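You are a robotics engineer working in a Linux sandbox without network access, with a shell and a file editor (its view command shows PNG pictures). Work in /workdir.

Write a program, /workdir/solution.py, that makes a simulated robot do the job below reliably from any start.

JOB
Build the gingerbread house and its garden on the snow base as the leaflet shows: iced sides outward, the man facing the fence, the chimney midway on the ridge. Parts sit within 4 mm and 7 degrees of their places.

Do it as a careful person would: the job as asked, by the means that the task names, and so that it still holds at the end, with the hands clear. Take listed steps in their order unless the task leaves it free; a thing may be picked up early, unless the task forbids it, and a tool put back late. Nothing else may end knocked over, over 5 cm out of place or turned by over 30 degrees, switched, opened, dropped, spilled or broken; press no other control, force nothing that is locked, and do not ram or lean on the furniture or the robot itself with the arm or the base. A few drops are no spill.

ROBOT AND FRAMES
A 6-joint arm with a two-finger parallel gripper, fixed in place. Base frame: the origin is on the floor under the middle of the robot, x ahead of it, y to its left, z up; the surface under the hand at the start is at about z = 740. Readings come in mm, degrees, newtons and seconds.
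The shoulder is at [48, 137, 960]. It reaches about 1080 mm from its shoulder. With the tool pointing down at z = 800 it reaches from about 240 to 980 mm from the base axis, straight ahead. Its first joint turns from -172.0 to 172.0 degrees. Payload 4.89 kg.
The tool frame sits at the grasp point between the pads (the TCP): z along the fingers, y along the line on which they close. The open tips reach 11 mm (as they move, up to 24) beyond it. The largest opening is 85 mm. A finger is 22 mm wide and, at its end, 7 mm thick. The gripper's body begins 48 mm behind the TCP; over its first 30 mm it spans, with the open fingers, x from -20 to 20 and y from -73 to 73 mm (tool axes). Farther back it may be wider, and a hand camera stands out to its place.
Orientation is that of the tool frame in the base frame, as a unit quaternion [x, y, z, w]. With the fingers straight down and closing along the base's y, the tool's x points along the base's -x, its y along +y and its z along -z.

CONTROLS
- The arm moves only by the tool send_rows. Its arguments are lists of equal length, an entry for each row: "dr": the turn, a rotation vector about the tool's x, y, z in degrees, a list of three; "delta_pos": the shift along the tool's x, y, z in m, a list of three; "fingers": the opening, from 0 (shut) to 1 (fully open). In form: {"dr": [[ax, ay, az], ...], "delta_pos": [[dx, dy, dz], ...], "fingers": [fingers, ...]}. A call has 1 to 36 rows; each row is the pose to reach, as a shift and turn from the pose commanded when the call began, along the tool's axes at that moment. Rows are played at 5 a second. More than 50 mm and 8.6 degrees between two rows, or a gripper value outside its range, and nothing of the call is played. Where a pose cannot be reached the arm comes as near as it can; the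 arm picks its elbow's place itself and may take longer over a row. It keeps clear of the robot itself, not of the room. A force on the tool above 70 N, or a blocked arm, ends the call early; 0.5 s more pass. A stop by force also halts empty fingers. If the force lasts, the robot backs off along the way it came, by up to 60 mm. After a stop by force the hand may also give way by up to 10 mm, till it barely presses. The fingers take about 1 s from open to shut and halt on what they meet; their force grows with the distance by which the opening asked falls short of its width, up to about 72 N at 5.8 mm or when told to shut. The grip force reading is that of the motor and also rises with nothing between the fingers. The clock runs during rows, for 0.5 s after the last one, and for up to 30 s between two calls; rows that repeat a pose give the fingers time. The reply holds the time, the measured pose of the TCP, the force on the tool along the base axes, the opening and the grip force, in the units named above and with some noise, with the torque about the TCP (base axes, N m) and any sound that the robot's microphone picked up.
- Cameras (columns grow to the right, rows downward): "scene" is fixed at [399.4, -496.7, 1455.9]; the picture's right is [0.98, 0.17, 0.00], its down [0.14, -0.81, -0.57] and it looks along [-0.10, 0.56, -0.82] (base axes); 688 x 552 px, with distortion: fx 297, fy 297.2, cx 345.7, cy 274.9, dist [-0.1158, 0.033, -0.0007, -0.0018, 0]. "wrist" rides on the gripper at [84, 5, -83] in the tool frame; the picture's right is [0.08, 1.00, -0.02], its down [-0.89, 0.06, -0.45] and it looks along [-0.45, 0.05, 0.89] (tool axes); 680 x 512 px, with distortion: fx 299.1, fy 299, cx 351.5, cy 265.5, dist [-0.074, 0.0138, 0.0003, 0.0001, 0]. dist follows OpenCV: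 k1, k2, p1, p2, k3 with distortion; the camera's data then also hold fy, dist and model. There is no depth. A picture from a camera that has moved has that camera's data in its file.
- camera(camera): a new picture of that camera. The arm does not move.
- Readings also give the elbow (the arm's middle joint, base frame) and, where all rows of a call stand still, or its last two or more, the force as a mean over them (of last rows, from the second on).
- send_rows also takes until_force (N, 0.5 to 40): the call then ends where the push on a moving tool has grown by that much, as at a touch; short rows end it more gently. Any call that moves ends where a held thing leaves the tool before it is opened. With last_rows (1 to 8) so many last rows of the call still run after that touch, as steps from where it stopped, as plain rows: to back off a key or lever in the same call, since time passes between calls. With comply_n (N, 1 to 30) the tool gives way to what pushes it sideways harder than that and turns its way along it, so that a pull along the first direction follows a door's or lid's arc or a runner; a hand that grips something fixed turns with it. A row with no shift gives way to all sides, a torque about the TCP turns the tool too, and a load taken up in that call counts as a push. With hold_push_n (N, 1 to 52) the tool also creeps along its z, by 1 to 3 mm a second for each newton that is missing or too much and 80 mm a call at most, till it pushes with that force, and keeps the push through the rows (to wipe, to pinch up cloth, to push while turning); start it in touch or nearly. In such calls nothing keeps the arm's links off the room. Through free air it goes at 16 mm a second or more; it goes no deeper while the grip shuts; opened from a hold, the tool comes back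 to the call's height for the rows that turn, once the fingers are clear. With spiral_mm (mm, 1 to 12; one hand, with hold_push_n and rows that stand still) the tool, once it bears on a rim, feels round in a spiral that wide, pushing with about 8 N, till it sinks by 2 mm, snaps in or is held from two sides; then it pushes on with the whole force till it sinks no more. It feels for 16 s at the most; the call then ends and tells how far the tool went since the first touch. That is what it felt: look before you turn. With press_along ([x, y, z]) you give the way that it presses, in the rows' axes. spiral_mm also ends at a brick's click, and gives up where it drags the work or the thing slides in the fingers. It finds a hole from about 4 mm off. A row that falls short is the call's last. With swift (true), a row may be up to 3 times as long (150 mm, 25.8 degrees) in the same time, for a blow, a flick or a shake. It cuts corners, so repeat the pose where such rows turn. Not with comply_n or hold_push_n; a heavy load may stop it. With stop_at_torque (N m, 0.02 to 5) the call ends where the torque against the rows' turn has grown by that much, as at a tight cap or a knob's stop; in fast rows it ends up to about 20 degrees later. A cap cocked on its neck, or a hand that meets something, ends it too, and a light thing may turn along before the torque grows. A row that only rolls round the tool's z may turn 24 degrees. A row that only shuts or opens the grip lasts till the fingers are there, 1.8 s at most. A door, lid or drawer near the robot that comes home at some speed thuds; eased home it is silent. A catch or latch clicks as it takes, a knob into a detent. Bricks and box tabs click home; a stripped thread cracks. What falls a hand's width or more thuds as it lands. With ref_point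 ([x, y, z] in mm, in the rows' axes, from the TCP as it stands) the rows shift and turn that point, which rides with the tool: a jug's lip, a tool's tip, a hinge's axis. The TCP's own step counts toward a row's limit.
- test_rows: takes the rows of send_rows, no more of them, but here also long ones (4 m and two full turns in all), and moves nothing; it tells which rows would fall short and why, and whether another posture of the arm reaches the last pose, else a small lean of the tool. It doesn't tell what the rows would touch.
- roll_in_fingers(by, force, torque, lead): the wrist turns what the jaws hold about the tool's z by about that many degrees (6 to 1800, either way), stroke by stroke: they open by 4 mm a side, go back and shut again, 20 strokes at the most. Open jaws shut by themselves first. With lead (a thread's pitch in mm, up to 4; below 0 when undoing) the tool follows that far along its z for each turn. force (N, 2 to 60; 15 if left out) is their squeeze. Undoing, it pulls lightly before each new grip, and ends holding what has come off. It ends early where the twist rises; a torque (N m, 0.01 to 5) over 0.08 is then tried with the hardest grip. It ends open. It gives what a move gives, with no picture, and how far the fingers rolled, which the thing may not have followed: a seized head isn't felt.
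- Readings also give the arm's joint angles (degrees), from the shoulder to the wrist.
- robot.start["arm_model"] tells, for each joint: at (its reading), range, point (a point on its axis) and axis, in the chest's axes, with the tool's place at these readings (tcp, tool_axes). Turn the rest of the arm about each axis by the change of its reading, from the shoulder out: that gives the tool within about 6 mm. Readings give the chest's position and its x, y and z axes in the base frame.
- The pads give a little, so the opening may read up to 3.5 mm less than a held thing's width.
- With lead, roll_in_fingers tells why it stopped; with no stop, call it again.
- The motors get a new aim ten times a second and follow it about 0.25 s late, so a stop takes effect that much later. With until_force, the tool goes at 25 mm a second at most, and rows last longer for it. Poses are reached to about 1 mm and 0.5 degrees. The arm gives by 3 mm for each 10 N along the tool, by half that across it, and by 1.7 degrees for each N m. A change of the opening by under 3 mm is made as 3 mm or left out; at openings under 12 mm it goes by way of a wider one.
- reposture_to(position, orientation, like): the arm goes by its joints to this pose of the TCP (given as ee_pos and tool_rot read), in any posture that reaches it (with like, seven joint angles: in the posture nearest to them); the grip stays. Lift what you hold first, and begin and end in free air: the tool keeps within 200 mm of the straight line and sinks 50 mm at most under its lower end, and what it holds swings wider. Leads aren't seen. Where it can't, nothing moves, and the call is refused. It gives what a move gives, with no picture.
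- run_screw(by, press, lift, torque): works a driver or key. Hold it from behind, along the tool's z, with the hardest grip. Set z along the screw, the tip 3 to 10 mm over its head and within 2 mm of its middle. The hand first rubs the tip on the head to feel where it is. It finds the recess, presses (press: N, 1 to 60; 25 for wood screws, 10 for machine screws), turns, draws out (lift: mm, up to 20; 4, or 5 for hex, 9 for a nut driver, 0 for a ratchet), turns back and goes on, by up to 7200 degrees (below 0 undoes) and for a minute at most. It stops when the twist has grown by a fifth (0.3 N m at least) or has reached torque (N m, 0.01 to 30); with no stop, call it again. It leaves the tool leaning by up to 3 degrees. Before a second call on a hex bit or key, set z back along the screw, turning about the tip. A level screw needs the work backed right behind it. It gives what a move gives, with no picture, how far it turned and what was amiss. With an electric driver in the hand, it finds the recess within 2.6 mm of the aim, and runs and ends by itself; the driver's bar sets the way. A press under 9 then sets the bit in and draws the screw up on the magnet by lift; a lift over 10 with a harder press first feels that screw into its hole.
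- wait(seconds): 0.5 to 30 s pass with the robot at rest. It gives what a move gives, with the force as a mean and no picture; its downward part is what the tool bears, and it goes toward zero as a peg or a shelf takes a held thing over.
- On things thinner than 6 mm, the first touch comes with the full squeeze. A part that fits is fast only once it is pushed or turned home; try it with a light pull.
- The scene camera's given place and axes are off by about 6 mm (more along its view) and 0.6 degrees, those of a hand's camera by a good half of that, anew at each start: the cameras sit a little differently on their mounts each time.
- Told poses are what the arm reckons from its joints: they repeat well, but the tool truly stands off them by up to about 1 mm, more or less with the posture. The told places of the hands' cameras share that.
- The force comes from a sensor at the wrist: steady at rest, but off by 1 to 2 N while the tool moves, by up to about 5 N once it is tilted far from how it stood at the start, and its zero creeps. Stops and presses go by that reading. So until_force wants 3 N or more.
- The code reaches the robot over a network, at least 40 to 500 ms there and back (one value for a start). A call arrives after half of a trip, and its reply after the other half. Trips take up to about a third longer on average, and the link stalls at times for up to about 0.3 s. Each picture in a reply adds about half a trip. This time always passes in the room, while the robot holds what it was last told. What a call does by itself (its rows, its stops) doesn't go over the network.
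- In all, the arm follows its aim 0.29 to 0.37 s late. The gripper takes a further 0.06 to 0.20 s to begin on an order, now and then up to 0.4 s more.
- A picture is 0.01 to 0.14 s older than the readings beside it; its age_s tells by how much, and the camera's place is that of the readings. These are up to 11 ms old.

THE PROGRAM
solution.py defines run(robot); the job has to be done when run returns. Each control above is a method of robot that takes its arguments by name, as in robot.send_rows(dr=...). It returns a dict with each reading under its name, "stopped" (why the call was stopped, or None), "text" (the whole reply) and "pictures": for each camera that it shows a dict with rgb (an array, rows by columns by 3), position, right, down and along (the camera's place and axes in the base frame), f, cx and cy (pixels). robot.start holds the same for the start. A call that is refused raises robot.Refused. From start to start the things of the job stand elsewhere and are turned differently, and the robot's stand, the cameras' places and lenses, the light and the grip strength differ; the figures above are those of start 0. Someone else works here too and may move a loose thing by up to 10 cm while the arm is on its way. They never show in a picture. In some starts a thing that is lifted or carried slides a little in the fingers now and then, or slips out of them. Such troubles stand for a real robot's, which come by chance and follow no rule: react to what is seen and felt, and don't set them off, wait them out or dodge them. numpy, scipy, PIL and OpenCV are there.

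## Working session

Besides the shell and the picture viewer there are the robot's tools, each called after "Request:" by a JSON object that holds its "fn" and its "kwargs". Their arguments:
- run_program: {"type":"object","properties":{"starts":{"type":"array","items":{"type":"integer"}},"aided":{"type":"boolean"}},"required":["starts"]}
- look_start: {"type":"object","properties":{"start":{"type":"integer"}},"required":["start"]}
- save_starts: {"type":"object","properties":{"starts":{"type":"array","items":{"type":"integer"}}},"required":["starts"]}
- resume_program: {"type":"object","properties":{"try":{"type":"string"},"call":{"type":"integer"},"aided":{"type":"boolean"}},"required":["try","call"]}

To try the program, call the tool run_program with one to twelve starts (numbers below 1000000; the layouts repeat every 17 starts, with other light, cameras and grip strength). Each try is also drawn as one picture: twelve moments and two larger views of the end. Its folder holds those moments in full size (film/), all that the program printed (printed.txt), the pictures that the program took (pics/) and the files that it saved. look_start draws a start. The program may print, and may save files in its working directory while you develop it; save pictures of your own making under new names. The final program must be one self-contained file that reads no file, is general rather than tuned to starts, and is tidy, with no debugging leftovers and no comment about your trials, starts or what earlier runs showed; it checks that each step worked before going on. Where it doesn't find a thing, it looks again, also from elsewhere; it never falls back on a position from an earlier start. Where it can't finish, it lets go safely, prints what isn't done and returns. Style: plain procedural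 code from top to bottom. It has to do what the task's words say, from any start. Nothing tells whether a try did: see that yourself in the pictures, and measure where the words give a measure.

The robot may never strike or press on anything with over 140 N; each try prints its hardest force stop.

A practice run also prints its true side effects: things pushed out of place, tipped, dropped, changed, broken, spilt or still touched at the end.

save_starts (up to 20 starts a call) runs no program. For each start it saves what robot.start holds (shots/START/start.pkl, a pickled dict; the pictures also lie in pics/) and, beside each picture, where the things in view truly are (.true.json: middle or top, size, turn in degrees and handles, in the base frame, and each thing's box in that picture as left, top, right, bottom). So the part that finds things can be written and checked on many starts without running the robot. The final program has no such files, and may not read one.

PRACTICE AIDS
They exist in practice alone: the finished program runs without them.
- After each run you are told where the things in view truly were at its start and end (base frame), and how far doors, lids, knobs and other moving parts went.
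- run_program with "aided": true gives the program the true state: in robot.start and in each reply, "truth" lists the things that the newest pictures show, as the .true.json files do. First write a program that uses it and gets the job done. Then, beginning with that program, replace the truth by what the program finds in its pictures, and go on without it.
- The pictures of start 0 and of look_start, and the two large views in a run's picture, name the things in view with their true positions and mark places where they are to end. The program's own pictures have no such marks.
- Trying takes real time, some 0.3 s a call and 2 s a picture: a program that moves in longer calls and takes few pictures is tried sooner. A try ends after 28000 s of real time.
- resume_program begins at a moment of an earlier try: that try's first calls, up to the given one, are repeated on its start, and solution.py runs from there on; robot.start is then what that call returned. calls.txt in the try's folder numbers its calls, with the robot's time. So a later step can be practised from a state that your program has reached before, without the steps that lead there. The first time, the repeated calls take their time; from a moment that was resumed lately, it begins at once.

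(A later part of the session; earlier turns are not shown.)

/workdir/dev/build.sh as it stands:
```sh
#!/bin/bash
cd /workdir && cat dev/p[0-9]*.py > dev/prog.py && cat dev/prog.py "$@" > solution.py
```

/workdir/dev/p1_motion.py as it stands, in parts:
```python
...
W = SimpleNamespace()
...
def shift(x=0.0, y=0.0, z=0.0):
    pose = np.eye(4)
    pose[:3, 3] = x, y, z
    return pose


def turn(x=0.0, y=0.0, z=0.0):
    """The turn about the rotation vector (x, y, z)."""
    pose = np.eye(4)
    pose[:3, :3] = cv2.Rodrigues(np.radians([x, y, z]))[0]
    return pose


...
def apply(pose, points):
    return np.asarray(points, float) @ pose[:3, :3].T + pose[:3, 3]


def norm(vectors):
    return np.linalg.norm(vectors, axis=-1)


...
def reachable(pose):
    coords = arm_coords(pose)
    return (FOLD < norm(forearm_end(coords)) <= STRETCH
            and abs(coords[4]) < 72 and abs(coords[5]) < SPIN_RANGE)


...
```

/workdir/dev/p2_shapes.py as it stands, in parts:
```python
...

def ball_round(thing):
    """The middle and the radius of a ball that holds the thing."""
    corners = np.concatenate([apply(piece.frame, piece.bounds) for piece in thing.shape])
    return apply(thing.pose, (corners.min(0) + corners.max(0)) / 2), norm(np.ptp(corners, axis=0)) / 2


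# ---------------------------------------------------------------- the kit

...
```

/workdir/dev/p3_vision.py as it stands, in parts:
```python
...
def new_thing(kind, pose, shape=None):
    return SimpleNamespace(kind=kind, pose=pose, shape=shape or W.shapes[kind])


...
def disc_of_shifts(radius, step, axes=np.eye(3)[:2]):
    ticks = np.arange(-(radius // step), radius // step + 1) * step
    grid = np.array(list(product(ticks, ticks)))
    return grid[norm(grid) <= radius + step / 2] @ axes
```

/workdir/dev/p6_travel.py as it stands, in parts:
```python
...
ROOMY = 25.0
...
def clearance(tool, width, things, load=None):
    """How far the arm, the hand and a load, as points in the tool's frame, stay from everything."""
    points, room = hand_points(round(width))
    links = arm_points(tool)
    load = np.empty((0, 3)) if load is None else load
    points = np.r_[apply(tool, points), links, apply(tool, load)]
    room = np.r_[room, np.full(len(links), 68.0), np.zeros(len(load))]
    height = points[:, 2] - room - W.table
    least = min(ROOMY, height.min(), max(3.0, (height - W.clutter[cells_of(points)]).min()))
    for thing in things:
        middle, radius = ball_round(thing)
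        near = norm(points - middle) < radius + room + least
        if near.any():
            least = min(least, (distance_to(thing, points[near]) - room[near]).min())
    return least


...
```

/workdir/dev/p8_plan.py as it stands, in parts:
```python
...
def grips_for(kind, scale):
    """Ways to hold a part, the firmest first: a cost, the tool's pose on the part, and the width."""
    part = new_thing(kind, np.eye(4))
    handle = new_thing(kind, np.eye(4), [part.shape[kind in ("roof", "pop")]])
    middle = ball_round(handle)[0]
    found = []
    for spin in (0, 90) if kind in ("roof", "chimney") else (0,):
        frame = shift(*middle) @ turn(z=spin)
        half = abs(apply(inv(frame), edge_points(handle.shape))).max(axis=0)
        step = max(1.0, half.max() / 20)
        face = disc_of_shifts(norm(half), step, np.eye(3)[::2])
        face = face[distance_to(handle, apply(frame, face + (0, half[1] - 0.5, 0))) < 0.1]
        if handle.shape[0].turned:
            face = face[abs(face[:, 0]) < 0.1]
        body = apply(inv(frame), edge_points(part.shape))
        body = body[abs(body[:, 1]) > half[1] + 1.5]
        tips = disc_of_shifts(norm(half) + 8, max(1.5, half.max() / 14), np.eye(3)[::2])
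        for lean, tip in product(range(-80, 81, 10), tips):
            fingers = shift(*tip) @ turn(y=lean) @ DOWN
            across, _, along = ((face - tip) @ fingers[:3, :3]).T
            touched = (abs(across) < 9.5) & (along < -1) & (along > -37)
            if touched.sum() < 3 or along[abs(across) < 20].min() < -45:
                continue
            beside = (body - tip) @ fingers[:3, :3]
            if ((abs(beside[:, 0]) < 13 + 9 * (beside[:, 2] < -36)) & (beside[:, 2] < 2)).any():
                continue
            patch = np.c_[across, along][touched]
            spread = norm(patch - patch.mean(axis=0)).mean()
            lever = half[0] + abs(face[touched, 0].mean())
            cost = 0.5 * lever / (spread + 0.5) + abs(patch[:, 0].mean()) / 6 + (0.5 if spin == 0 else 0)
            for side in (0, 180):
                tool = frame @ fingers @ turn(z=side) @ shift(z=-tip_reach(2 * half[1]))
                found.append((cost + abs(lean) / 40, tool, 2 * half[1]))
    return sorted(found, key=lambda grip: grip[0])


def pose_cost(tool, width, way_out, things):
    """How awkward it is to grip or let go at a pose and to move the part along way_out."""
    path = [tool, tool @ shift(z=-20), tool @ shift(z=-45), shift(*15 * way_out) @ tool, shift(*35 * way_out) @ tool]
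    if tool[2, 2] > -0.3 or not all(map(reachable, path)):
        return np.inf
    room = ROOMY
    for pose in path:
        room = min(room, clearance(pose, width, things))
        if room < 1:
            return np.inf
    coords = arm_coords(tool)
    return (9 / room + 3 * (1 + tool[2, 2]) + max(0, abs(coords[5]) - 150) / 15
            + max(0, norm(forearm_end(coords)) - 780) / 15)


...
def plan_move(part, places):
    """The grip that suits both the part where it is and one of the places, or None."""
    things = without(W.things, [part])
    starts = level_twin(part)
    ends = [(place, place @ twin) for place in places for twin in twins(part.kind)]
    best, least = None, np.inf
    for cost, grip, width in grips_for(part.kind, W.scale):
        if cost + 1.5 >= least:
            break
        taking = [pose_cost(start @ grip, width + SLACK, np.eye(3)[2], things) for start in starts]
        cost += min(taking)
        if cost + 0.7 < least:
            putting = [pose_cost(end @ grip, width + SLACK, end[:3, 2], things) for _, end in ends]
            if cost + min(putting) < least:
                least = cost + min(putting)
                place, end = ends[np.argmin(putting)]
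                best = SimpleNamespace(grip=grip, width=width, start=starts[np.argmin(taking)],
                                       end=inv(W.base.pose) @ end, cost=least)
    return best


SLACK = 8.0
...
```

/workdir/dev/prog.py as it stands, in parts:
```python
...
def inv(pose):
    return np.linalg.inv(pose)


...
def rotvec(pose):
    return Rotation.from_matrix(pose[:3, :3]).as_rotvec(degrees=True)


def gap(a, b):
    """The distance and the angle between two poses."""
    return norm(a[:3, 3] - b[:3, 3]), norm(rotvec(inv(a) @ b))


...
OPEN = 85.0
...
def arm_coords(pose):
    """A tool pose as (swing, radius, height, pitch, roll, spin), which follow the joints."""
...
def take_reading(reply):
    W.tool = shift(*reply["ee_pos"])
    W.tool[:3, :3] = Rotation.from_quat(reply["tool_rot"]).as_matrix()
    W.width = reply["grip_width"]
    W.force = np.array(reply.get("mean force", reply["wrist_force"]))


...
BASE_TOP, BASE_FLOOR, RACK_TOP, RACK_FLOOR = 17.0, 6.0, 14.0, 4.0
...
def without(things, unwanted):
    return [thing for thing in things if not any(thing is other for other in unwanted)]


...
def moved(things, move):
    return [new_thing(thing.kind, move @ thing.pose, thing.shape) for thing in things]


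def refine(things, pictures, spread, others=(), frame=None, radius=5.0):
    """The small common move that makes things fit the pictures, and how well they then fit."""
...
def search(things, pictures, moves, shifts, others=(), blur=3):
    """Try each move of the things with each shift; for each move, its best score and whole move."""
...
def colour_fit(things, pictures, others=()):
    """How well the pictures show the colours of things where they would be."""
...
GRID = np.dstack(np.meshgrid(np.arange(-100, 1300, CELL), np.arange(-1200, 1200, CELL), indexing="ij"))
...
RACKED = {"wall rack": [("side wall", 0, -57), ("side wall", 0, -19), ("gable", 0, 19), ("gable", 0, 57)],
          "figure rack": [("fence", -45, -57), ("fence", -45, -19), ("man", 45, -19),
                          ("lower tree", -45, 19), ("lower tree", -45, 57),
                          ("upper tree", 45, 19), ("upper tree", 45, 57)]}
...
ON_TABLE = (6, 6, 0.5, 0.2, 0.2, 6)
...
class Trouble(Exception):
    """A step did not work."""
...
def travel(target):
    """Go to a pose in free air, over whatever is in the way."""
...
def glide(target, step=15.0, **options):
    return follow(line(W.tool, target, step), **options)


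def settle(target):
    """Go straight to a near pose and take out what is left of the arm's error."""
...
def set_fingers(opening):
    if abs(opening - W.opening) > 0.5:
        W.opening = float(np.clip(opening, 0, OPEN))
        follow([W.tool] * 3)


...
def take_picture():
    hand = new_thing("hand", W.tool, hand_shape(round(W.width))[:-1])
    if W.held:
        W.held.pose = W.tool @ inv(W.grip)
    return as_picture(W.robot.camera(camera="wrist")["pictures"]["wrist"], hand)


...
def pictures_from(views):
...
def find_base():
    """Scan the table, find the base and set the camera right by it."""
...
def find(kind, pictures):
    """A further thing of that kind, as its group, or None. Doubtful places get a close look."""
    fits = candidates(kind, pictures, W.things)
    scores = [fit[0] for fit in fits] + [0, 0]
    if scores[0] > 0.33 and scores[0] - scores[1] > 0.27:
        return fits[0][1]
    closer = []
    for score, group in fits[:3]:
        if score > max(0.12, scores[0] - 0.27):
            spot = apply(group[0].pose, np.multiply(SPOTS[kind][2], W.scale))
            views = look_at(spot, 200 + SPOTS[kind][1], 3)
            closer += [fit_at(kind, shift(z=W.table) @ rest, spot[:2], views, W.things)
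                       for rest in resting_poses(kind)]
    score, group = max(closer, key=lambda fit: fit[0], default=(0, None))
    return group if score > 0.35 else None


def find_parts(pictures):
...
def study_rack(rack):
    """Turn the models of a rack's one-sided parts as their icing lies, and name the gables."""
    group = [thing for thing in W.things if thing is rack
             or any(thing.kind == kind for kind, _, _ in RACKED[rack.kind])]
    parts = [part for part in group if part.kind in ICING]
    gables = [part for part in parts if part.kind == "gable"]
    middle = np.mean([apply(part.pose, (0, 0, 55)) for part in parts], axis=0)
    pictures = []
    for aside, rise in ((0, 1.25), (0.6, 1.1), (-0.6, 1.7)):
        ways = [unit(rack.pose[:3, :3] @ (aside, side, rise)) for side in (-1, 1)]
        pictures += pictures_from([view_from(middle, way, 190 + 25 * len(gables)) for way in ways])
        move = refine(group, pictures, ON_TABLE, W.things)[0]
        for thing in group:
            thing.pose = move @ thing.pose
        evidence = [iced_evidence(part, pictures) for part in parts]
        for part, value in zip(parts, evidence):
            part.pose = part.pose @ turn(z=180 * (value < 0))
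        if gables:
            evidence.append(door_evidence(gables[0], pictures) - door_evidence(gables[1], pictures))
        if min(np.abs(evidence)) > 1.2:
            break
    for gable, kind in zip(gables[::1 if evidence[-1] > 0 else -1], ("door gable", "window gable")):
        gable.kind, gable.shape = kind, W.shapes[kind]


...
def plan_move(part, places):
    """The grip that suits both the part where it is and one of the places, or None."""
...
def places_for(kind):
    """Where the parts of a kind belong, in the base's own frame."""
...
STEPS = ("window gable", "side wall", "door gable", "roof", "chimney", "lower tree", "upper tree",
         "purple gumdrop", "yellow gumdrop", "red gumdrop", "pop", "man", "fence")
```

```bash
cd /workdir && python - <<'E'
p='/workdir/dev/p1_motion.py'; s=open(p).read()
s=s.replace("    return np.linalg.norm(vectors, axis=-1)",'    return np.sqrt(np.einsum("...i,...i", vectors, vectors))')
open(p,'w').write(s)
p='/workdir/dev/p2_shapes.py'; s=open(p).read()
a=s.index("def ball_round"); b=s.index("# ---------------------------------------------------------------- the kit")
s=s[:a]+s[b:]
open(p,'w').write(s)
p='/workdir/dev/p3_vision.py'; s=open(p).read()
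s=s.replace('''    return SimpleNamespace(kind=kind, pose=pose, shape=shape or W.shapes[kind])
''','''    shape = shape or W.shapes[kind]
    corners = np.concatenate([apply(piece.frame, piece.bounds) for piece in shape])
    return SimpleNamespace(kind=kind, pose=pose, shape=shape, radius=norm(np.ptp(corners, axis=0)) / 2,
                           middle=(corners.min(axis=0) + corners.max(axis=0)) / 2)


def middle_of(thing):
    return apply(thing.pose, thing.middle)
''')
open(p,'w').write(s)
p='/workdir/dev/p6_travel.py'; s=open(p).read()
s=s.replace('''        middle, radius = ball_round(thing)
        near = norm(points - middle) < radius + room + least''','''        near = norm(points - middle_of(thing)) < room + (thing.radius + max(least, 0))''')
open(p,'w').write(s)
p='/workdir/dev/p8_plan.py'; s=open(p).read()
s=s.replace("    middle = ball_round(handle)[0]\n","").replace("shift(*middle) @ turn(z=spin)","shift(*handle.middle) @ turn(z=spin)")
s=s.replace('''        tips = disc_of_shifts(norm(half) + 8, max(1.5, half.max() / 14), np.eye(3)[::2])
        for lean, tip in product(range(-80, 81, 10), tips):''','''        tips = disc_of_shifts(norm(half) + 8, 2.5 + half.max() / 14, np.eye(3)[::2])
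        if handle.shape[0].turned:
            tips = np.array(list(product(np.arange(-6, 6.1, 1.5), [0], np.linspace(-half[2], half[2], 17))))
        for lean, tip in product(range(-75, 76, 15), tips):''')
s=s.replace('''            cost = 0.5 * lever / (spread + 0.5) + abs(patch[:, 0].mean()) / 6 + (0.5 if spin == 0 else 0)
''','''            cost = (0.5 * lever / (spread + 0.5) + abs(patch[:, 0].mean()) / 8
                    + 4 / (1 - patch[:, 1].mean()) + 0.5 * (kind == "roof" and spin == 0))
''')
s=s.replace('''    if tool[2, 2] > -0.3 or not all(map(reachable, path)):
        return np.inf
    room = ROOMY
    for pose in path:
        room = min(room, clearance(pose, width, things))
        if room < 1:''','''    room = ROOMY
    for pose in path:
        room = min(room, clearance(pose, width, things)) if tool[2, 2] < -0.3 and reachable(pose) else 0
        if room < 1:''')
s=s.replace("(9 / room + 3 *","(max(0, 9 / room - 0.8) + 3 *")
s=s.replace('''    best, least = None, np.inf
    for cost, grip, width in grips_for(part.kind, W.scale):
        if cost + 1.5 >= least:
            break
''','''    best, least = None, np.inf
    for cost, grip, width in grips_for(part.kind, W.scale):
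        if best and cost > (best.firmness + least) / 2:
            break
        if all(clearance(end @ grip, width + SLACK, W.built) < 1 for end in ends[::len(ends) // 8 + 1]):
            continue
        firmness = cost
''').replace("cost + 0.7 < least","cost < least").replace("cost=least)","cost=least, firmness=firmness)")
s=s.replace("[(place, place @ twin) for place","[place @ twin for place").replace("for _, end in ends]","for end in ends]").replace("place, end = ends[","end = ends[")
open(p,'w').write(s)
E
dev/build.sh; export OMP_NUM_THREADS=1 OPENBLAS_NUM_THREADS=1; timeout 250 python -u dev/t13.py 205, > tmp/o1 2>&1 & timeout 250 python -u dev/t13.py 212, ; wait; cat tmp/o1
```

```text
== 212
window gable NO PLAN 4.1
side wall      2578 cost 2.9 tip [ 0.  0. 35.] lean 0 [  0.   0. -67.] [0. 0. 1.] room 7.8 25.0 0.5
side wall      2578 cost 4.9 tip [-12.   0.  35.] lean 0 [  0.   0. 112.] [0. 0. 8.] room 9.0 17.8 0.4
door gable     2354 cost 7.3 tip [-13.   0.  79.] lean 45 [ 10.  44. 104.] [-8. 44. 78.] room 25.0 25.0 0.7
roof           1248 cost 2.2 tip [ 0. -5. 11.] lean 0 [  0.  -0. 124.] [  -9.   39. -104.] room 11.1 20.8 0.3
roof           1248 cost 3.7 tip [-3. -5. 14.] lean 15 [  -9.   12. -126.] [  3. -42.  12.] room 11.4 15.1 0.5
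chimney        6540 cost 1.4 tip [ 0.  0. 15.] lean 0 [  0.   0. 133.] [ 0.  0. 94.] room 16.0 9.4 1.1
lower tree     2428 cost 1.6 tip [ 0.  0. 41.] lean 0 [-0.  0. 85.] [  0.   0. -93.] room 12.7 25.0 5.5
lower tree NO PLAN 4.1
upper tree     2548 cost 5.8 tip [ 0.  0. 60.] lean 0 [-0.  0. 79.] [ 0.  0. -3.] room 15.9 5.1 13.2
upper tree NO PLAN 4.4
purple gumdrop 1962 cost 5.5 tip [ 0.  0. 14.] lean 0 [  0.   0. -73.] [ 0.  0. 95.] room 14.0 3.1 15.1
yellow gumdrop 1962 cost 7.7 tip [ 3.  0. 16.] lean 15 [-14.  -5. -18.] [  12.   -9. -143.] room 14.1 3.3 18.1
red gumdrop    1962 cost 10.9 tip [ 6.  0. 21.] lean 45 [-39. -25. -27.] [  36.  -30. -145.] room 13.6 2.9 14.2
pop            726 cost 7.3 tip [ 1.  0. 30.] lean 60 [ -0.  22. -91.] [  31.  -54. -127.] room 4.7 10.5 16.6
pop            726 cost 7.3 tip [ 1.  0. 30.] lean 60 [ 10. -19.  60.] [  1. -60. -91.] room 4.6 10.5 5.4
man            2352 cost 1.5 tip [ 0.  0. 37.] lean 0 [   0.    0. -101.] [ 0.  0. 88.] room 25.0 9.2 0.2
fence          2872 cost 2.5 tip [ 0.  0. 22.] lean 0 [-0.  0. 85.] [  0.   0. 100.] room 12.6 11.2 0.9
fence          2872 cost 2.8 tip [ 0.  0. 22.] lean 0 [-0.  0. 85.] [ 0.  0. 90.] room 12.6 8.4 0.3
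total 106
== 205
window gable   2464 cost 2.8 tip [ 0.  0. 80.] lean 0 [  0.   0. -40.] [  0.   0. -77.] room 9.8 25.0 0.3
side wall      2828 cost 2.8 tip [ 0.  0. 35.] lean 0 [  0.   0. -34.] [ 0.  0. 10.] room 6.8 22.6 2.3
side wall      2828 cost 8.5 tip [30.  0. 65.] lean 0 [  0.   0. 145.] [ 0.  0. 19.] room 4.6 25.0 1.3
door gable     2464 cost 2.5 tip [ 0.  0. 73.] lean 0 [  0.   0. -38.] [  0.   0. 105.] room 25.0 25.0 0.3
roof           1018 cost 2.3 tip [ 0. -5. 11.] lean 0 [  0.   0. -23.] [-23. -34. 127.] room 10.5 17.7 0.3
roof           1018 cost 2.3 tip [ 0. -5. 11.] lean 0 [ -0.  -0. 125.] [ -4.  40. -97.] room 9.8 17.7 0.1
chimney        6468 cost 1.6 tip [ 0.  4. 15.] lean 15 [ 14.   7. -26.] [14. -4. 15.] room 11.0 12.9 0.8
lower tree     2520 cost 1.5 tip [ 0.  0. 36.] lean 0 [ 0. -0. 84.] [  0.   0. 112.] room 11.6 22.1 0.5
lower tree     2520 cost 1.4 tip [ 0.  0. 26.] lean 0 [ 0. -0. 85.] [  0.   0. -85.] room 14.6 13.7 0.0
upper tree     2672 cost 6.0 tip [ 0.  0. 61.] lean 0 [ 0. -0. 77.] [ 0.  0. 22.] room 12.0 6.2 13.4
upper tree     2672 cost 5.5 tip [21.  0. 25.] lean 0 [ 0. -0. 76.] [0. 0. 5.] room 13.8 5.1 3.0
purple gumdrop 1902 cost 5.9 tip [ 0.  0. 15.] lean 0 [  0.   0. -25.] [ 0.  0. 63.] room 14.6 4.1 17.9
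yellow gumdrop 1902 cost 8.3 tip [ 6.  0. 16.] lean 15 [-15.   4.  14.] [   9.  -12. -129.] room 13.1 2.6 13.7
red gumdrop    1902 cost 12.4 tip [ 6.  0. 24.] lean 60 [-57. -23. -14.] [  36.  -52. -132.] room 13.8 2.8 12.6
pop            694 cost 7.6 tip [ 0.  0. 27.] lean 60 [ -7. -20. 110.] [  6. -60. -97.] room 3.9 6.0 12.9
pop NO PLAN 3.6
man            2404 cost 1.5 tip [ 0.  0. 37.] lean 0 [   0.    0. -103.] [ 0.  0. 98.] room 25.0 8.6 0.2
fence          2938 cost 2.5 tip [ 0.  0. 22.] lean 0 [ 0. -0. 84.] [  0.   0. 113.] room 11.2 9.4 1.1
fence          2938 cost 2.8 tip [ 0.  0. 22.] lean 0 [ 0. -0. 84.] [  0.   0. 102.] room 11.3 7.1 0.4
total 85
```

```bash
cd /workdir && cat > dev/build.sh <<'E'
#!/bin/bash
# dev build keeps '# DEV' lines and appends dev/hooks.py; "final" strips them
cd /workdir && cat dev/p[0-9]*.py dev/hooks.py > dev/prog.py
if [ "$1" = final ]; then cat dev/p[0-9]*.py | grep -v '# DEV$' > solution.py; else cat dev/prog.py "$@" > solution.py; fi
E
cat > dev/hooks.py <<'E'


# ---- dev hooks
import pickle as _pk, time as _time, traceback as _tb
np.set_printoptions(precision=1, suppress=True, linewidth=200)
_LOG = []; _PICS = []; _STATES = []
def _fmt(a):
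    if isinstance(a, (float, np.floating)): return '%.2f' % a
    if isinstance(a, (list, tuple)): return '(' + ' '.join(map(_fmt, a)) + ')'
    if isinstance(a, np.ndarray): return '[' + ' '.join('%.1f' % x for x in a.ravel()) + ']'
    return str(a)
def six(p): return np.r_[p[:3, 3], rotvec(p)]
def note(*a):
    s = 'c%d p%d t%.0f ' % (getattr(W, 'calls', 0), len(_PICS), getattr(W, 't', 0)) + ' '.join(map(_fmt, a))
    if not hasattr(W, 'calls'):
        if getattr(W, 'verbose', 0): print(s)
        return
    _LOG.append(s)
    _STATES.append(dict(text=s, pics=len(_PICS), tool=W.tool, grip=getattr(W, 'grip', None), things=[(t.kind, t.pose, t is W.held, any(t is b for b in W.built)) for t in W.things]))
class _Spy:
    def __init__(s, r): s.r = r; s.start = r.start; s.Refused = r.Refused; W.calls = 0
    def __getattr__(s, k):
        def f(**kw):
            W.calls += 1; r = getattr(s.r, k)(**kw); W.t = r.get('t', getattr(W, 't', 0))
            if k == 'camera':
                p = dict(r['pictures'][kw['camera']]); p.pop('rgb')
                _PICS.append(dict(pic=p, cam=kw['camera'], tool=W.tool, width=W.width, truth=r.get('truth'), call=W.calls))
            else:
                ex = {q: r[q] for q in r if q not in s.start and q not in ('mean force', 'truth') and not q.startswith('joints allow')}
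                if ex or (r['stopped'] and 'as was asked' not in r['stopped']): note('REPLY', r['stopped'], ex, np.array(r['wrist_force']))
            return r
        return f
_run = run
def run(robot):
    t0 = _time.time(); c0 = _time.process_time()
    try: _run(_Spy(robot))
    except Exception: note('CRASH', _tb.format_exc()); print(_tb.format_exc()[-600:])
    finally:
        open('log.txt', 'w').write('\n'.join(_LOG) + '\n')
        keep = {k: getattr(W, k, None) for k in ('mount', 'mount_error', 'scale', 'table', 'white', 'clutter')}
        _pk.dump(dict(pics=_PICS, states=_STATES, W=keep, leaflets=[t.shape for t in W.things if t.kind == 'leaflet']), open('state.pkl', 'wb'))
        print('real %.0f cpu %.0f troubles %d' % (_time.time() - t0, _time.process_time() - c0, sum('TROUBLE' in l for l in _LOG)))
E
cat > dev/p9_job.py <<'E'


# ---------------------------------------------------------------- taking a part

UP = np.array([0.0, 0.0, 1.0])
FREE = (3, 3, 3, 3, 3, 3)


def backed_off(tool, part, width):
    """The pose behind a grip at which the fingers are clear of the part."""
    for back in range(30, 111, 10):
        pose = tool @ shift(z=-back)
        if clearance(pose, width, [part]) > 16:
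            break
    return pose


def check_pose(part, pictures, spread):
    """Fit a part anew near where it is thought to be. True if it is seen there."""
    start = search([part], pictures, [np.eye(4)], disc_of_shifts(4, 1), W.things, 2)[0][1]
    trial = moved([part], start)
    others = without(W.things, [part])
    move, share = refine(trial, pictures, spread, others, shift(*middle_of(part)))
    trial = moved(trial, move)
    colour = colour_fit(trial, pictures, others)
    note("check", part.kind, share, colour, six(inv(part.pose) @ trial[0].pose))  # DEV
    if share * np.sqrt(colour) > 0.22:
        part.pose = trial[0].pose
        return True
    return False


def pick(part, plan):
    opening = plan.width + SLACK
    on_part = inv(part.pose) @ plan.start
    ready = backed_off(plan.start @ plan.grip, part, opening)
    pictures = pictures_from([arm_coords(ready @ shift(-10, 40, -25))])
    set_fingers(opening)
    travel(ready)
    pictures.append(take_picture())
    if not check_pose(part, pictures, (4, 4, 3, 4, 4, 4) if part.kind == "pop" else ON_TABLE):
        raise Trouble(f"the {part.kind} is not where it was")
    part.pose = part.pose @ on_part
    grasp = part.pose @ plan.grip
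    settle(backed_off(grasp, part, opening) @ shift(z=10))
    if not glide(grasp, until_force=6):
        note("blocked", W.force, six(inv(grasp) @ W.tool))  # DEV
        glide(ready)
        raise Trouble(f"the fingers did not get to the {part.kind}")
    settle(grasp)
    set_fingers(plan.width - SQUEEZE)
    note("gripped", plan.width, W.width, W.force, six(inv(grasp) @ W.tool))  # DEV
    W.held, W.grip, W.held_width = part, plan.grip, W.width
    if not glide(shift(z=30) @ grasp, until_force=15):
        note("lift stop", W.force, six(inv(grasp) @ W.tool))  # DEV
        glide(shift(z=30) @ grasp)
    check_grip([take_picture()])


SQUEEZE = 2.5


def check_grip(pictures):
    move, share = refine([W.held], pictures, (3, 0.3, 3, 0.3, 3, 0.3), W.things, W.tool @ shift(z=10))
    note("in hand", share, colour_fit([W.held], pictures), six(shift(z=-10) @ inv(W.tool) @ move @ W.tool @ shift(z=10)), W.width)  # DEV


# ---------------------------------------------------------------- setting a part in

def engagement(kind):
    """How far a part goes from its first touch till it is home."""
    return {"roof": 14, "chimney": 12, "upper tree": 55}.get(kind, BASE_TOP - BASE_FLOOR) * W.scale


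def put(part, plan):
    place = W.base.pose @ plan.end
    way_out, depth = place[:3, 2], engagement(part.kind)
    travel(shift(*way_out * (depth + 22)) @ place @ W.grip)
    settle(shift(*way_out * (depth + 8)) @ place @ W.grip)
    pictures = [take_picture()]
    check_grip(pictures)
    move, share = refine(W.built, pictures, (2, 2, 0.2, 0, 0, 0.5), W.things, shift(*place[:3, 3]))
    note("base", share, six(inv(place) @ move @ place))  # DEV
    place = move @ place
    for x, y in ((0, 0), (1.5, 0), (-1.5, 0), (0, 1.5), (0, -1.5), (3, 0), (-3, 0)):
        aim = place @ shift(x, y) @ W.grip
        settle(shift(*way_out * (depth + 3)) @ aim)
        free = glide(shift(*way_out * -5) @ aim, 2.5, until_force=5)
        left = (W.tool[:3, 3] - aim[:3, 3]) @ way_out
        note("insert", (x, y), free, left, W.force, six(inv(place) @ W.tool @ inv(W.grip)))  # DEV
        if left < 3:
            break
    part.pose = W.tool @ inv(W.grip)
    set_fingers(plan.width + SLACK)
    W.held = None
    ready = backed_off(W.tool, part, W.opening)
    glide(ready)
    pictures = [take_picture(), *pictures_from([arm_coords(ready @ shift(-10, 50, -25))])]
    check_pose(part, pictures, FREE)
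    note("placed", part.kind, six(inv(W.base.pose @ plan.end) @ part.pose))  # DEV
    W.built.append(part)


def run(robot):
    W.robot, W.opening, W.held = robot, OPEN, None
    W.table, W.mount_error = 740.0, np.eye(4)
    W.things, W.built, W.clouds, W.clutter = [], [], [], np.zeros(GRID.shape[:2])
    take_reading(robot.start)
    W.mount = inv(W.tool) @ take_picture().told
    find_parts(find_base())
    note("found", W.scale, six(W.base.pose), six(W.mount_error), len(W.things))  # DEV
    for rack in [thing for thing in W.things if thing.kind in RACKED]:
        study_rack(rack)
    for kind in STEPS:
        places = places_for(kind)
        for _ in list(places):
            parts = [thing for thing in without(W.things, W.built) if thing.kind == kind]
            plans = [(plan_move(part, [W.base.pose @ place for place in places]), part) for part in parts]
            plans = [entry for entry in plans if entry[0]]
            if not plans:
                note("TROUBLE no plan", kind)  # DEV
                continue
            plan, part = min(plans, key=lambda entry: entry[0].cost)
            note("==", kind, plan.cost, apply(plan.grip, [0, 0, 24.5]) / W.scale, arm_coords(plan.start @ plan.grip)[3:], arm_coords(W.base.pose @ plan.end @ plan.grip)[3:])  # DEV
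            try:
                pick(part, plan)
                put(part, plan)
                places = [place for place in places if gap(place, plan.end)[0] > 1]
            except Trouble as trouble:
                note("TROUBLE", trouble)  # DEV
                if W.held:
                    return
E
sed -i 's/^        if min(np.abs(evidence)) > 1.2:/        note("evidence", rack.kind, np.array(evidence), six(inv(rack.pose) @ move @ rack.pose))  # DEV\n&/' dev/p7_icing.py
sed -i 's/^    if scores\[0\] > 0.33/    note("find", kind, scores[:3], fits[0][1][0].pose[:3, 3] if fits else "")  # DEV\n&/; s/^    return group if score > 0.35 else None/    note("closer", [fit[0] for fit in closer])  # DEV\n&/' dev/p6_travel.py
dev/build.sh; python -c "import solution"
```

```text
(no output)
```

Request:
{"fn": "run_program", "kwargs": {"starts": [210,211], "aided": true}}

```text
start 210: the program ran to its end; ended at 20 s after 18 calls; force stops 0; side effects: none; picture: runs/010_start210/film.png
truly, at the start (base frame, mm): snow base middle [607.0, 214.0, 743.0], turned -175.0 degrees; window gable middle [812.0, 446.0, 799.0], turned 83.0 degrees; door gable middle [774.0, 451.0, 799.0], turned 83.0 degrees; side wall middle [736.0, 456.0, 774.0], turned 83.0 degrees; roof panel middle [584.0, 457.0, 746.0], turned -92.0 degrees; lower tree half middle [775.0, -57.0, 775.0], turned 87.0 degrees; upper tree half middle [771.0, -148.0, 774.0], turned -93.0 degrees; biscuit fence middle [698.0, -53.0, 761.0], turned 87.0 degrees; cake pop middle [578.0, 36.0, 742.0], turned -118.0 degrees; side wall middle [697.0, 461.0, 774.0], turned 83.0 degrees; roof panel middle [583.0, -67.0, 746.0], turned -94.0 degrees; lower tree half middle [737.0,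 -55.0, 775.0], turned 87.0 degrees; upper tree half middle [733.0, -147.0, 774.0], turned -93.0 degrees; biscuit fence middle [659.0, -52.0, 761.0], turned 87.0 degrees; cake pop middle [347.0, 101.0, 742.0], turned 4.0 degrees; gingerbread man middle [694.0, -145.0, 776.0], turned 87.0 degrees
truly, at the end (base frame, mm): snow base middle [607.0, 214.0, 743.0], turned -175.0 degrees; window gable middle [812.0, 446.0, 799.0], turned 83.0 degrees; door gable middle [774.0, 451.0, 799.0], turned 83.0 degrees; side wall middle [736.0, 456.0, 774.0], turned 83.0 degrees; roof panel middle [584.0, 457.0, 746.0], turned -92.0 degrees; lower tree half middle [775.0, -57.0, 775.0], turned 87.0 degrees; upper tree half middle [771.0, -148.0, 774.0], turned -93.0 degrees; biscuit fence middle [698.0, -53.0, 761.0], turned 87.0 degrees; cake pop middle [578.0, 36.0, 742.0], turned -118.0 degrees; side wall middle [697.0, 461.0, 774.0], turned 83.0 degrees; roof panel middle [583.0, -67.0, 746.0], turned -94.0 degrees; lower tree half middle [737.0, -55.0, 775.0], turned 87.0 degrees; upper tree half middle [733.0, -147.0, 774.0], turned -93.0 degrees; biscuit fence middle [659.0, -52.0, 761.0], turned 87.0 degrees; cake pop middle [347.0, 101.0, 742.0], turned 4.0 degrees; gingerbread man middle [694.0, -145.0, 776.0], turned 87.0 degrees
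n W.things if thing.kind != "leaflet"] + find_leaflets(W.clouds)
                                                                          ~~~~~~~~~~~~~^^^^^^^^^^
  File "solution.py", line 790, in find_leaflets
    points = np.concatenate([apply(camera_of(picture), points[likeness(1.5 * colours, "white") > 0.4])
                                                              ~~~~~~~~^^^^^^^^^^^^^^^^^^^^^^^^
  File "solution.py", line 718, in likeness
    balanced = colours / W.white + 0.005
                         ^^^^^^^
AttributeError: 'types.SimpleNamespace' object has no attribute 'white'

real 17 cpu 1 troubles 0

start 211: the program ran to its end; ended at 21 s after 18 calls; force stops 0; side effects: none; picture: runs/010_start211/film.png
truly, at the start (base frame, mm): snow base middle [618.0, 459.0, 748.0], turned -99.0 degrees; window gable middle [677.0, 765.0, 802.0], turned 110.0 degrees; door gable middle [713.0, 778.0, 802.0], turned 110.0 degrees; side wall middle [642.0, 753.0, 778.0], turned 110.0 degrees; roof panel middle [288.0, 652.0, 750.0], turned -83.0 degrees; lower tree half middle [750.0, 219.0, 779.0], turned 106.0 degrees; upper tree half middle [774.0, 132.0, 778.0], turned -74.0 degrees; biscuit fence middle [677.0, 198.0, 765.0], turned 106.0 degrees; cake pop middle [369.0, 520.0, 747.0], turned 33.0 degrees; side wall middle [606.0, 740.0, 778.0], turned 110.0 degrees; roof panel middle [521.0, 140.0, 750.0], turned 180.0 degrees; lower tree half middle [714.0, 208.0, 779.0], turned 106.0 degrees; upper tree half middle [738.0, 122.0, 778.0], turned -74.0 degrees; biscuit fence middle [641.0, 188.0, 765.0], turned 106.0 degrees; cake pop middle [408.0, 367.0, 747.0], turned 13.0 degrees; gingerbread man middle [701.0, 112.0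, 780.0], turned 106.0 degrees
truly, at the end (base frame, mm): snow base middle [618.0, 459.0, 748.0], turned -99.0 degrees; window gable middle [677.0, 765.0, 802.0], turned 110.0 degrees; door gable middle [713.0, 778.0, 802.0], turned 110.0 degrees; side wall middle [642.0, 753.0, 778.0], turned 110.0 degrees; roof panel middle [288.0, 652.0, 750.0], turned -83.0 degrees; lower tree half middle [750.0, 219.0, 779.0], turned 106.0 degrees; upper tree half middle [774.0, 132.0, 778.0], turned -74.0 degrees; biscuit fence middle [677.0, 198.0, 765.0], turned 106.0 degrees; cake pop middle [369.0, 520.0, 747.0], turned 33.0 degrees; side wall middle [606.0, 740.0, 778.0], turned 110.0 degrees; roof panel middle [521.0, 140.0, 750.0], turned 180.0 degrees; lower tree half middle [714.0, 208.0, 779.0], turned 106.0 degrees; upper tree half middle [738.0, 122.0, 778.0], turned -74.0 degrees; biscuit fence middle [641.0, 188.0, 765.0], turned 106.0 degrees; cake pop middle [408.0, 367.0, 747.0], turned 13.0 degrees; gingerbread man middle [701.0, 112.0, 780.0], turned 106.0 degrees
n W.things if thing.kind != "leaflet"] + find_leaflets(W.clouds)
                                                                          ~~~~~~~~~~~~~^^^^^^^^^^
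  File "solution.py", line 790, in find_leaflets
    points = np.concatenate([apply(camera_of(picture), points[likeness(1.5 * colours, "white") > 0.4])
                                                              ~~~~~~~~^^^^^^^^^^^^^^^^^^^^^^^^
  File "solution.py", line 718, in likeness
    balanced = colours / W.white + 0.005
                         ^^^^^^^
AttributeError: 'types.SimpleNamespace' object has no attribute 'white'

real 18 cpu 1 troubles 0
```

```bash
cd /workdir && sed -i 's/    W.table, W.mount_error = 740.0, np.eye(4)/    W.table, W.mount_error, W.white = 740.0, np.eye(4), np.array([215.0, 208.0, 195.0])/' dev/p9_job.py && dev/build.sh; python -m pyflakes solution.py 2>&1 | head
```

```text
python3.13: No module named pyflakes
```

Request:
{"fn": "run_program", "kwargs": {"starts": [210], "aided": true}}

```text
start 210: the program ran to its end; ended at 949 s after 611 calls; force stops 0; side effects: house red is still touched; picture: runs/011_start210/film.png
truly, at the start (base frame, mm): snow base middle [607.0, 214.0, 743.0], turned -175.0 degrees; window gable middle [812.0, 446.0, 799.0], turned 83.0 degrees; door gable middle [774.0, 451.0, 799.0], turned 83.0 degrees; side wall middle [736.0, 456.0, 774.0], turned 83.0 degrees; roof panel middle [584.0, 457.0, 746.0], turned -92.0 degrees; lower tree half middle [775.0, -57.0, 775.0], turned 87.0 degrees; upper tree half middle [771.0, -148.0, 774.0], turned -93.0 degrees; biscuit fence middle [698.0, -53.0, 761.0], turned 87.0 degrees; cake pop middle [578.0, 36.0, 742.0], turned -118.0 degrees; side wall middle [697.0, 461.0, 774.0], turned 83.0 degrees; roof panel middle [583.0, -67.0, 746.0], turned -94.0 degrees; lower tree half middle [737.0, -55.0, 775.0], turned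 87.0 degrees; upper tree half middle [733.0, -147.0, 774.0], turned -93.0 degrees; biscuit fence middle [659.0, -52.0, 761.0], turned 87.0 degrees; cake pop middle [347.0, 101.0, 742.0], turned 4.0 degrees; gingerbread man middle [694.0, -145.0, 776.0], turned 87.0 degrees
truly, at the end (base frame, mm): snow base middle [607.0, 214.0, 743.0], turned -175.0 degrees; window gable middle [615.0, 110.0, 801.0], turned 5.0 degrees; door gable middle [606.0, 221.0, 801.0], turned -175.0 degrees; roof panel middle [652.0, 169.0, 841.0], turned 95.0 degrees; lower tree half middle [720.0, 174.0, 777.0], turned -175.0 degrees; upper tree half middle [457.0, 77.0, 746.0], turned 165.0 degrees; biscuit fence middle [698.0, -53.0, 761.0], turned 87.0 degrees; cake pop middle [578.0, 36.0, 742.0], turned -118.0 degrees; side wall middle [663.0, 169.0, 776.0], turned 94.0 degrees; roof panel middle [570.0, 162.0, 841.0], turned -85.0 degrees; lower tree half middle [514.0, 154.0, 781.0], turned -173.0 degrees; upper tree half middle [720.0, 174.0, 794.0], turned -85.0 degrees; biscuit fence middle [659.0, -52.0, 761.0], turned 87.0 degrees; cake pop middle [347.0, 101.0, 742.0], turned 4.0 degrees; gingerbread man middle [694.0, -145.0, 776.0], turned 88.0 degrees; biscuit chimney middle [611.0, 165.0, 880.0], turned 5.0 degrees
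real 820 cpu 103 troubles 1
```

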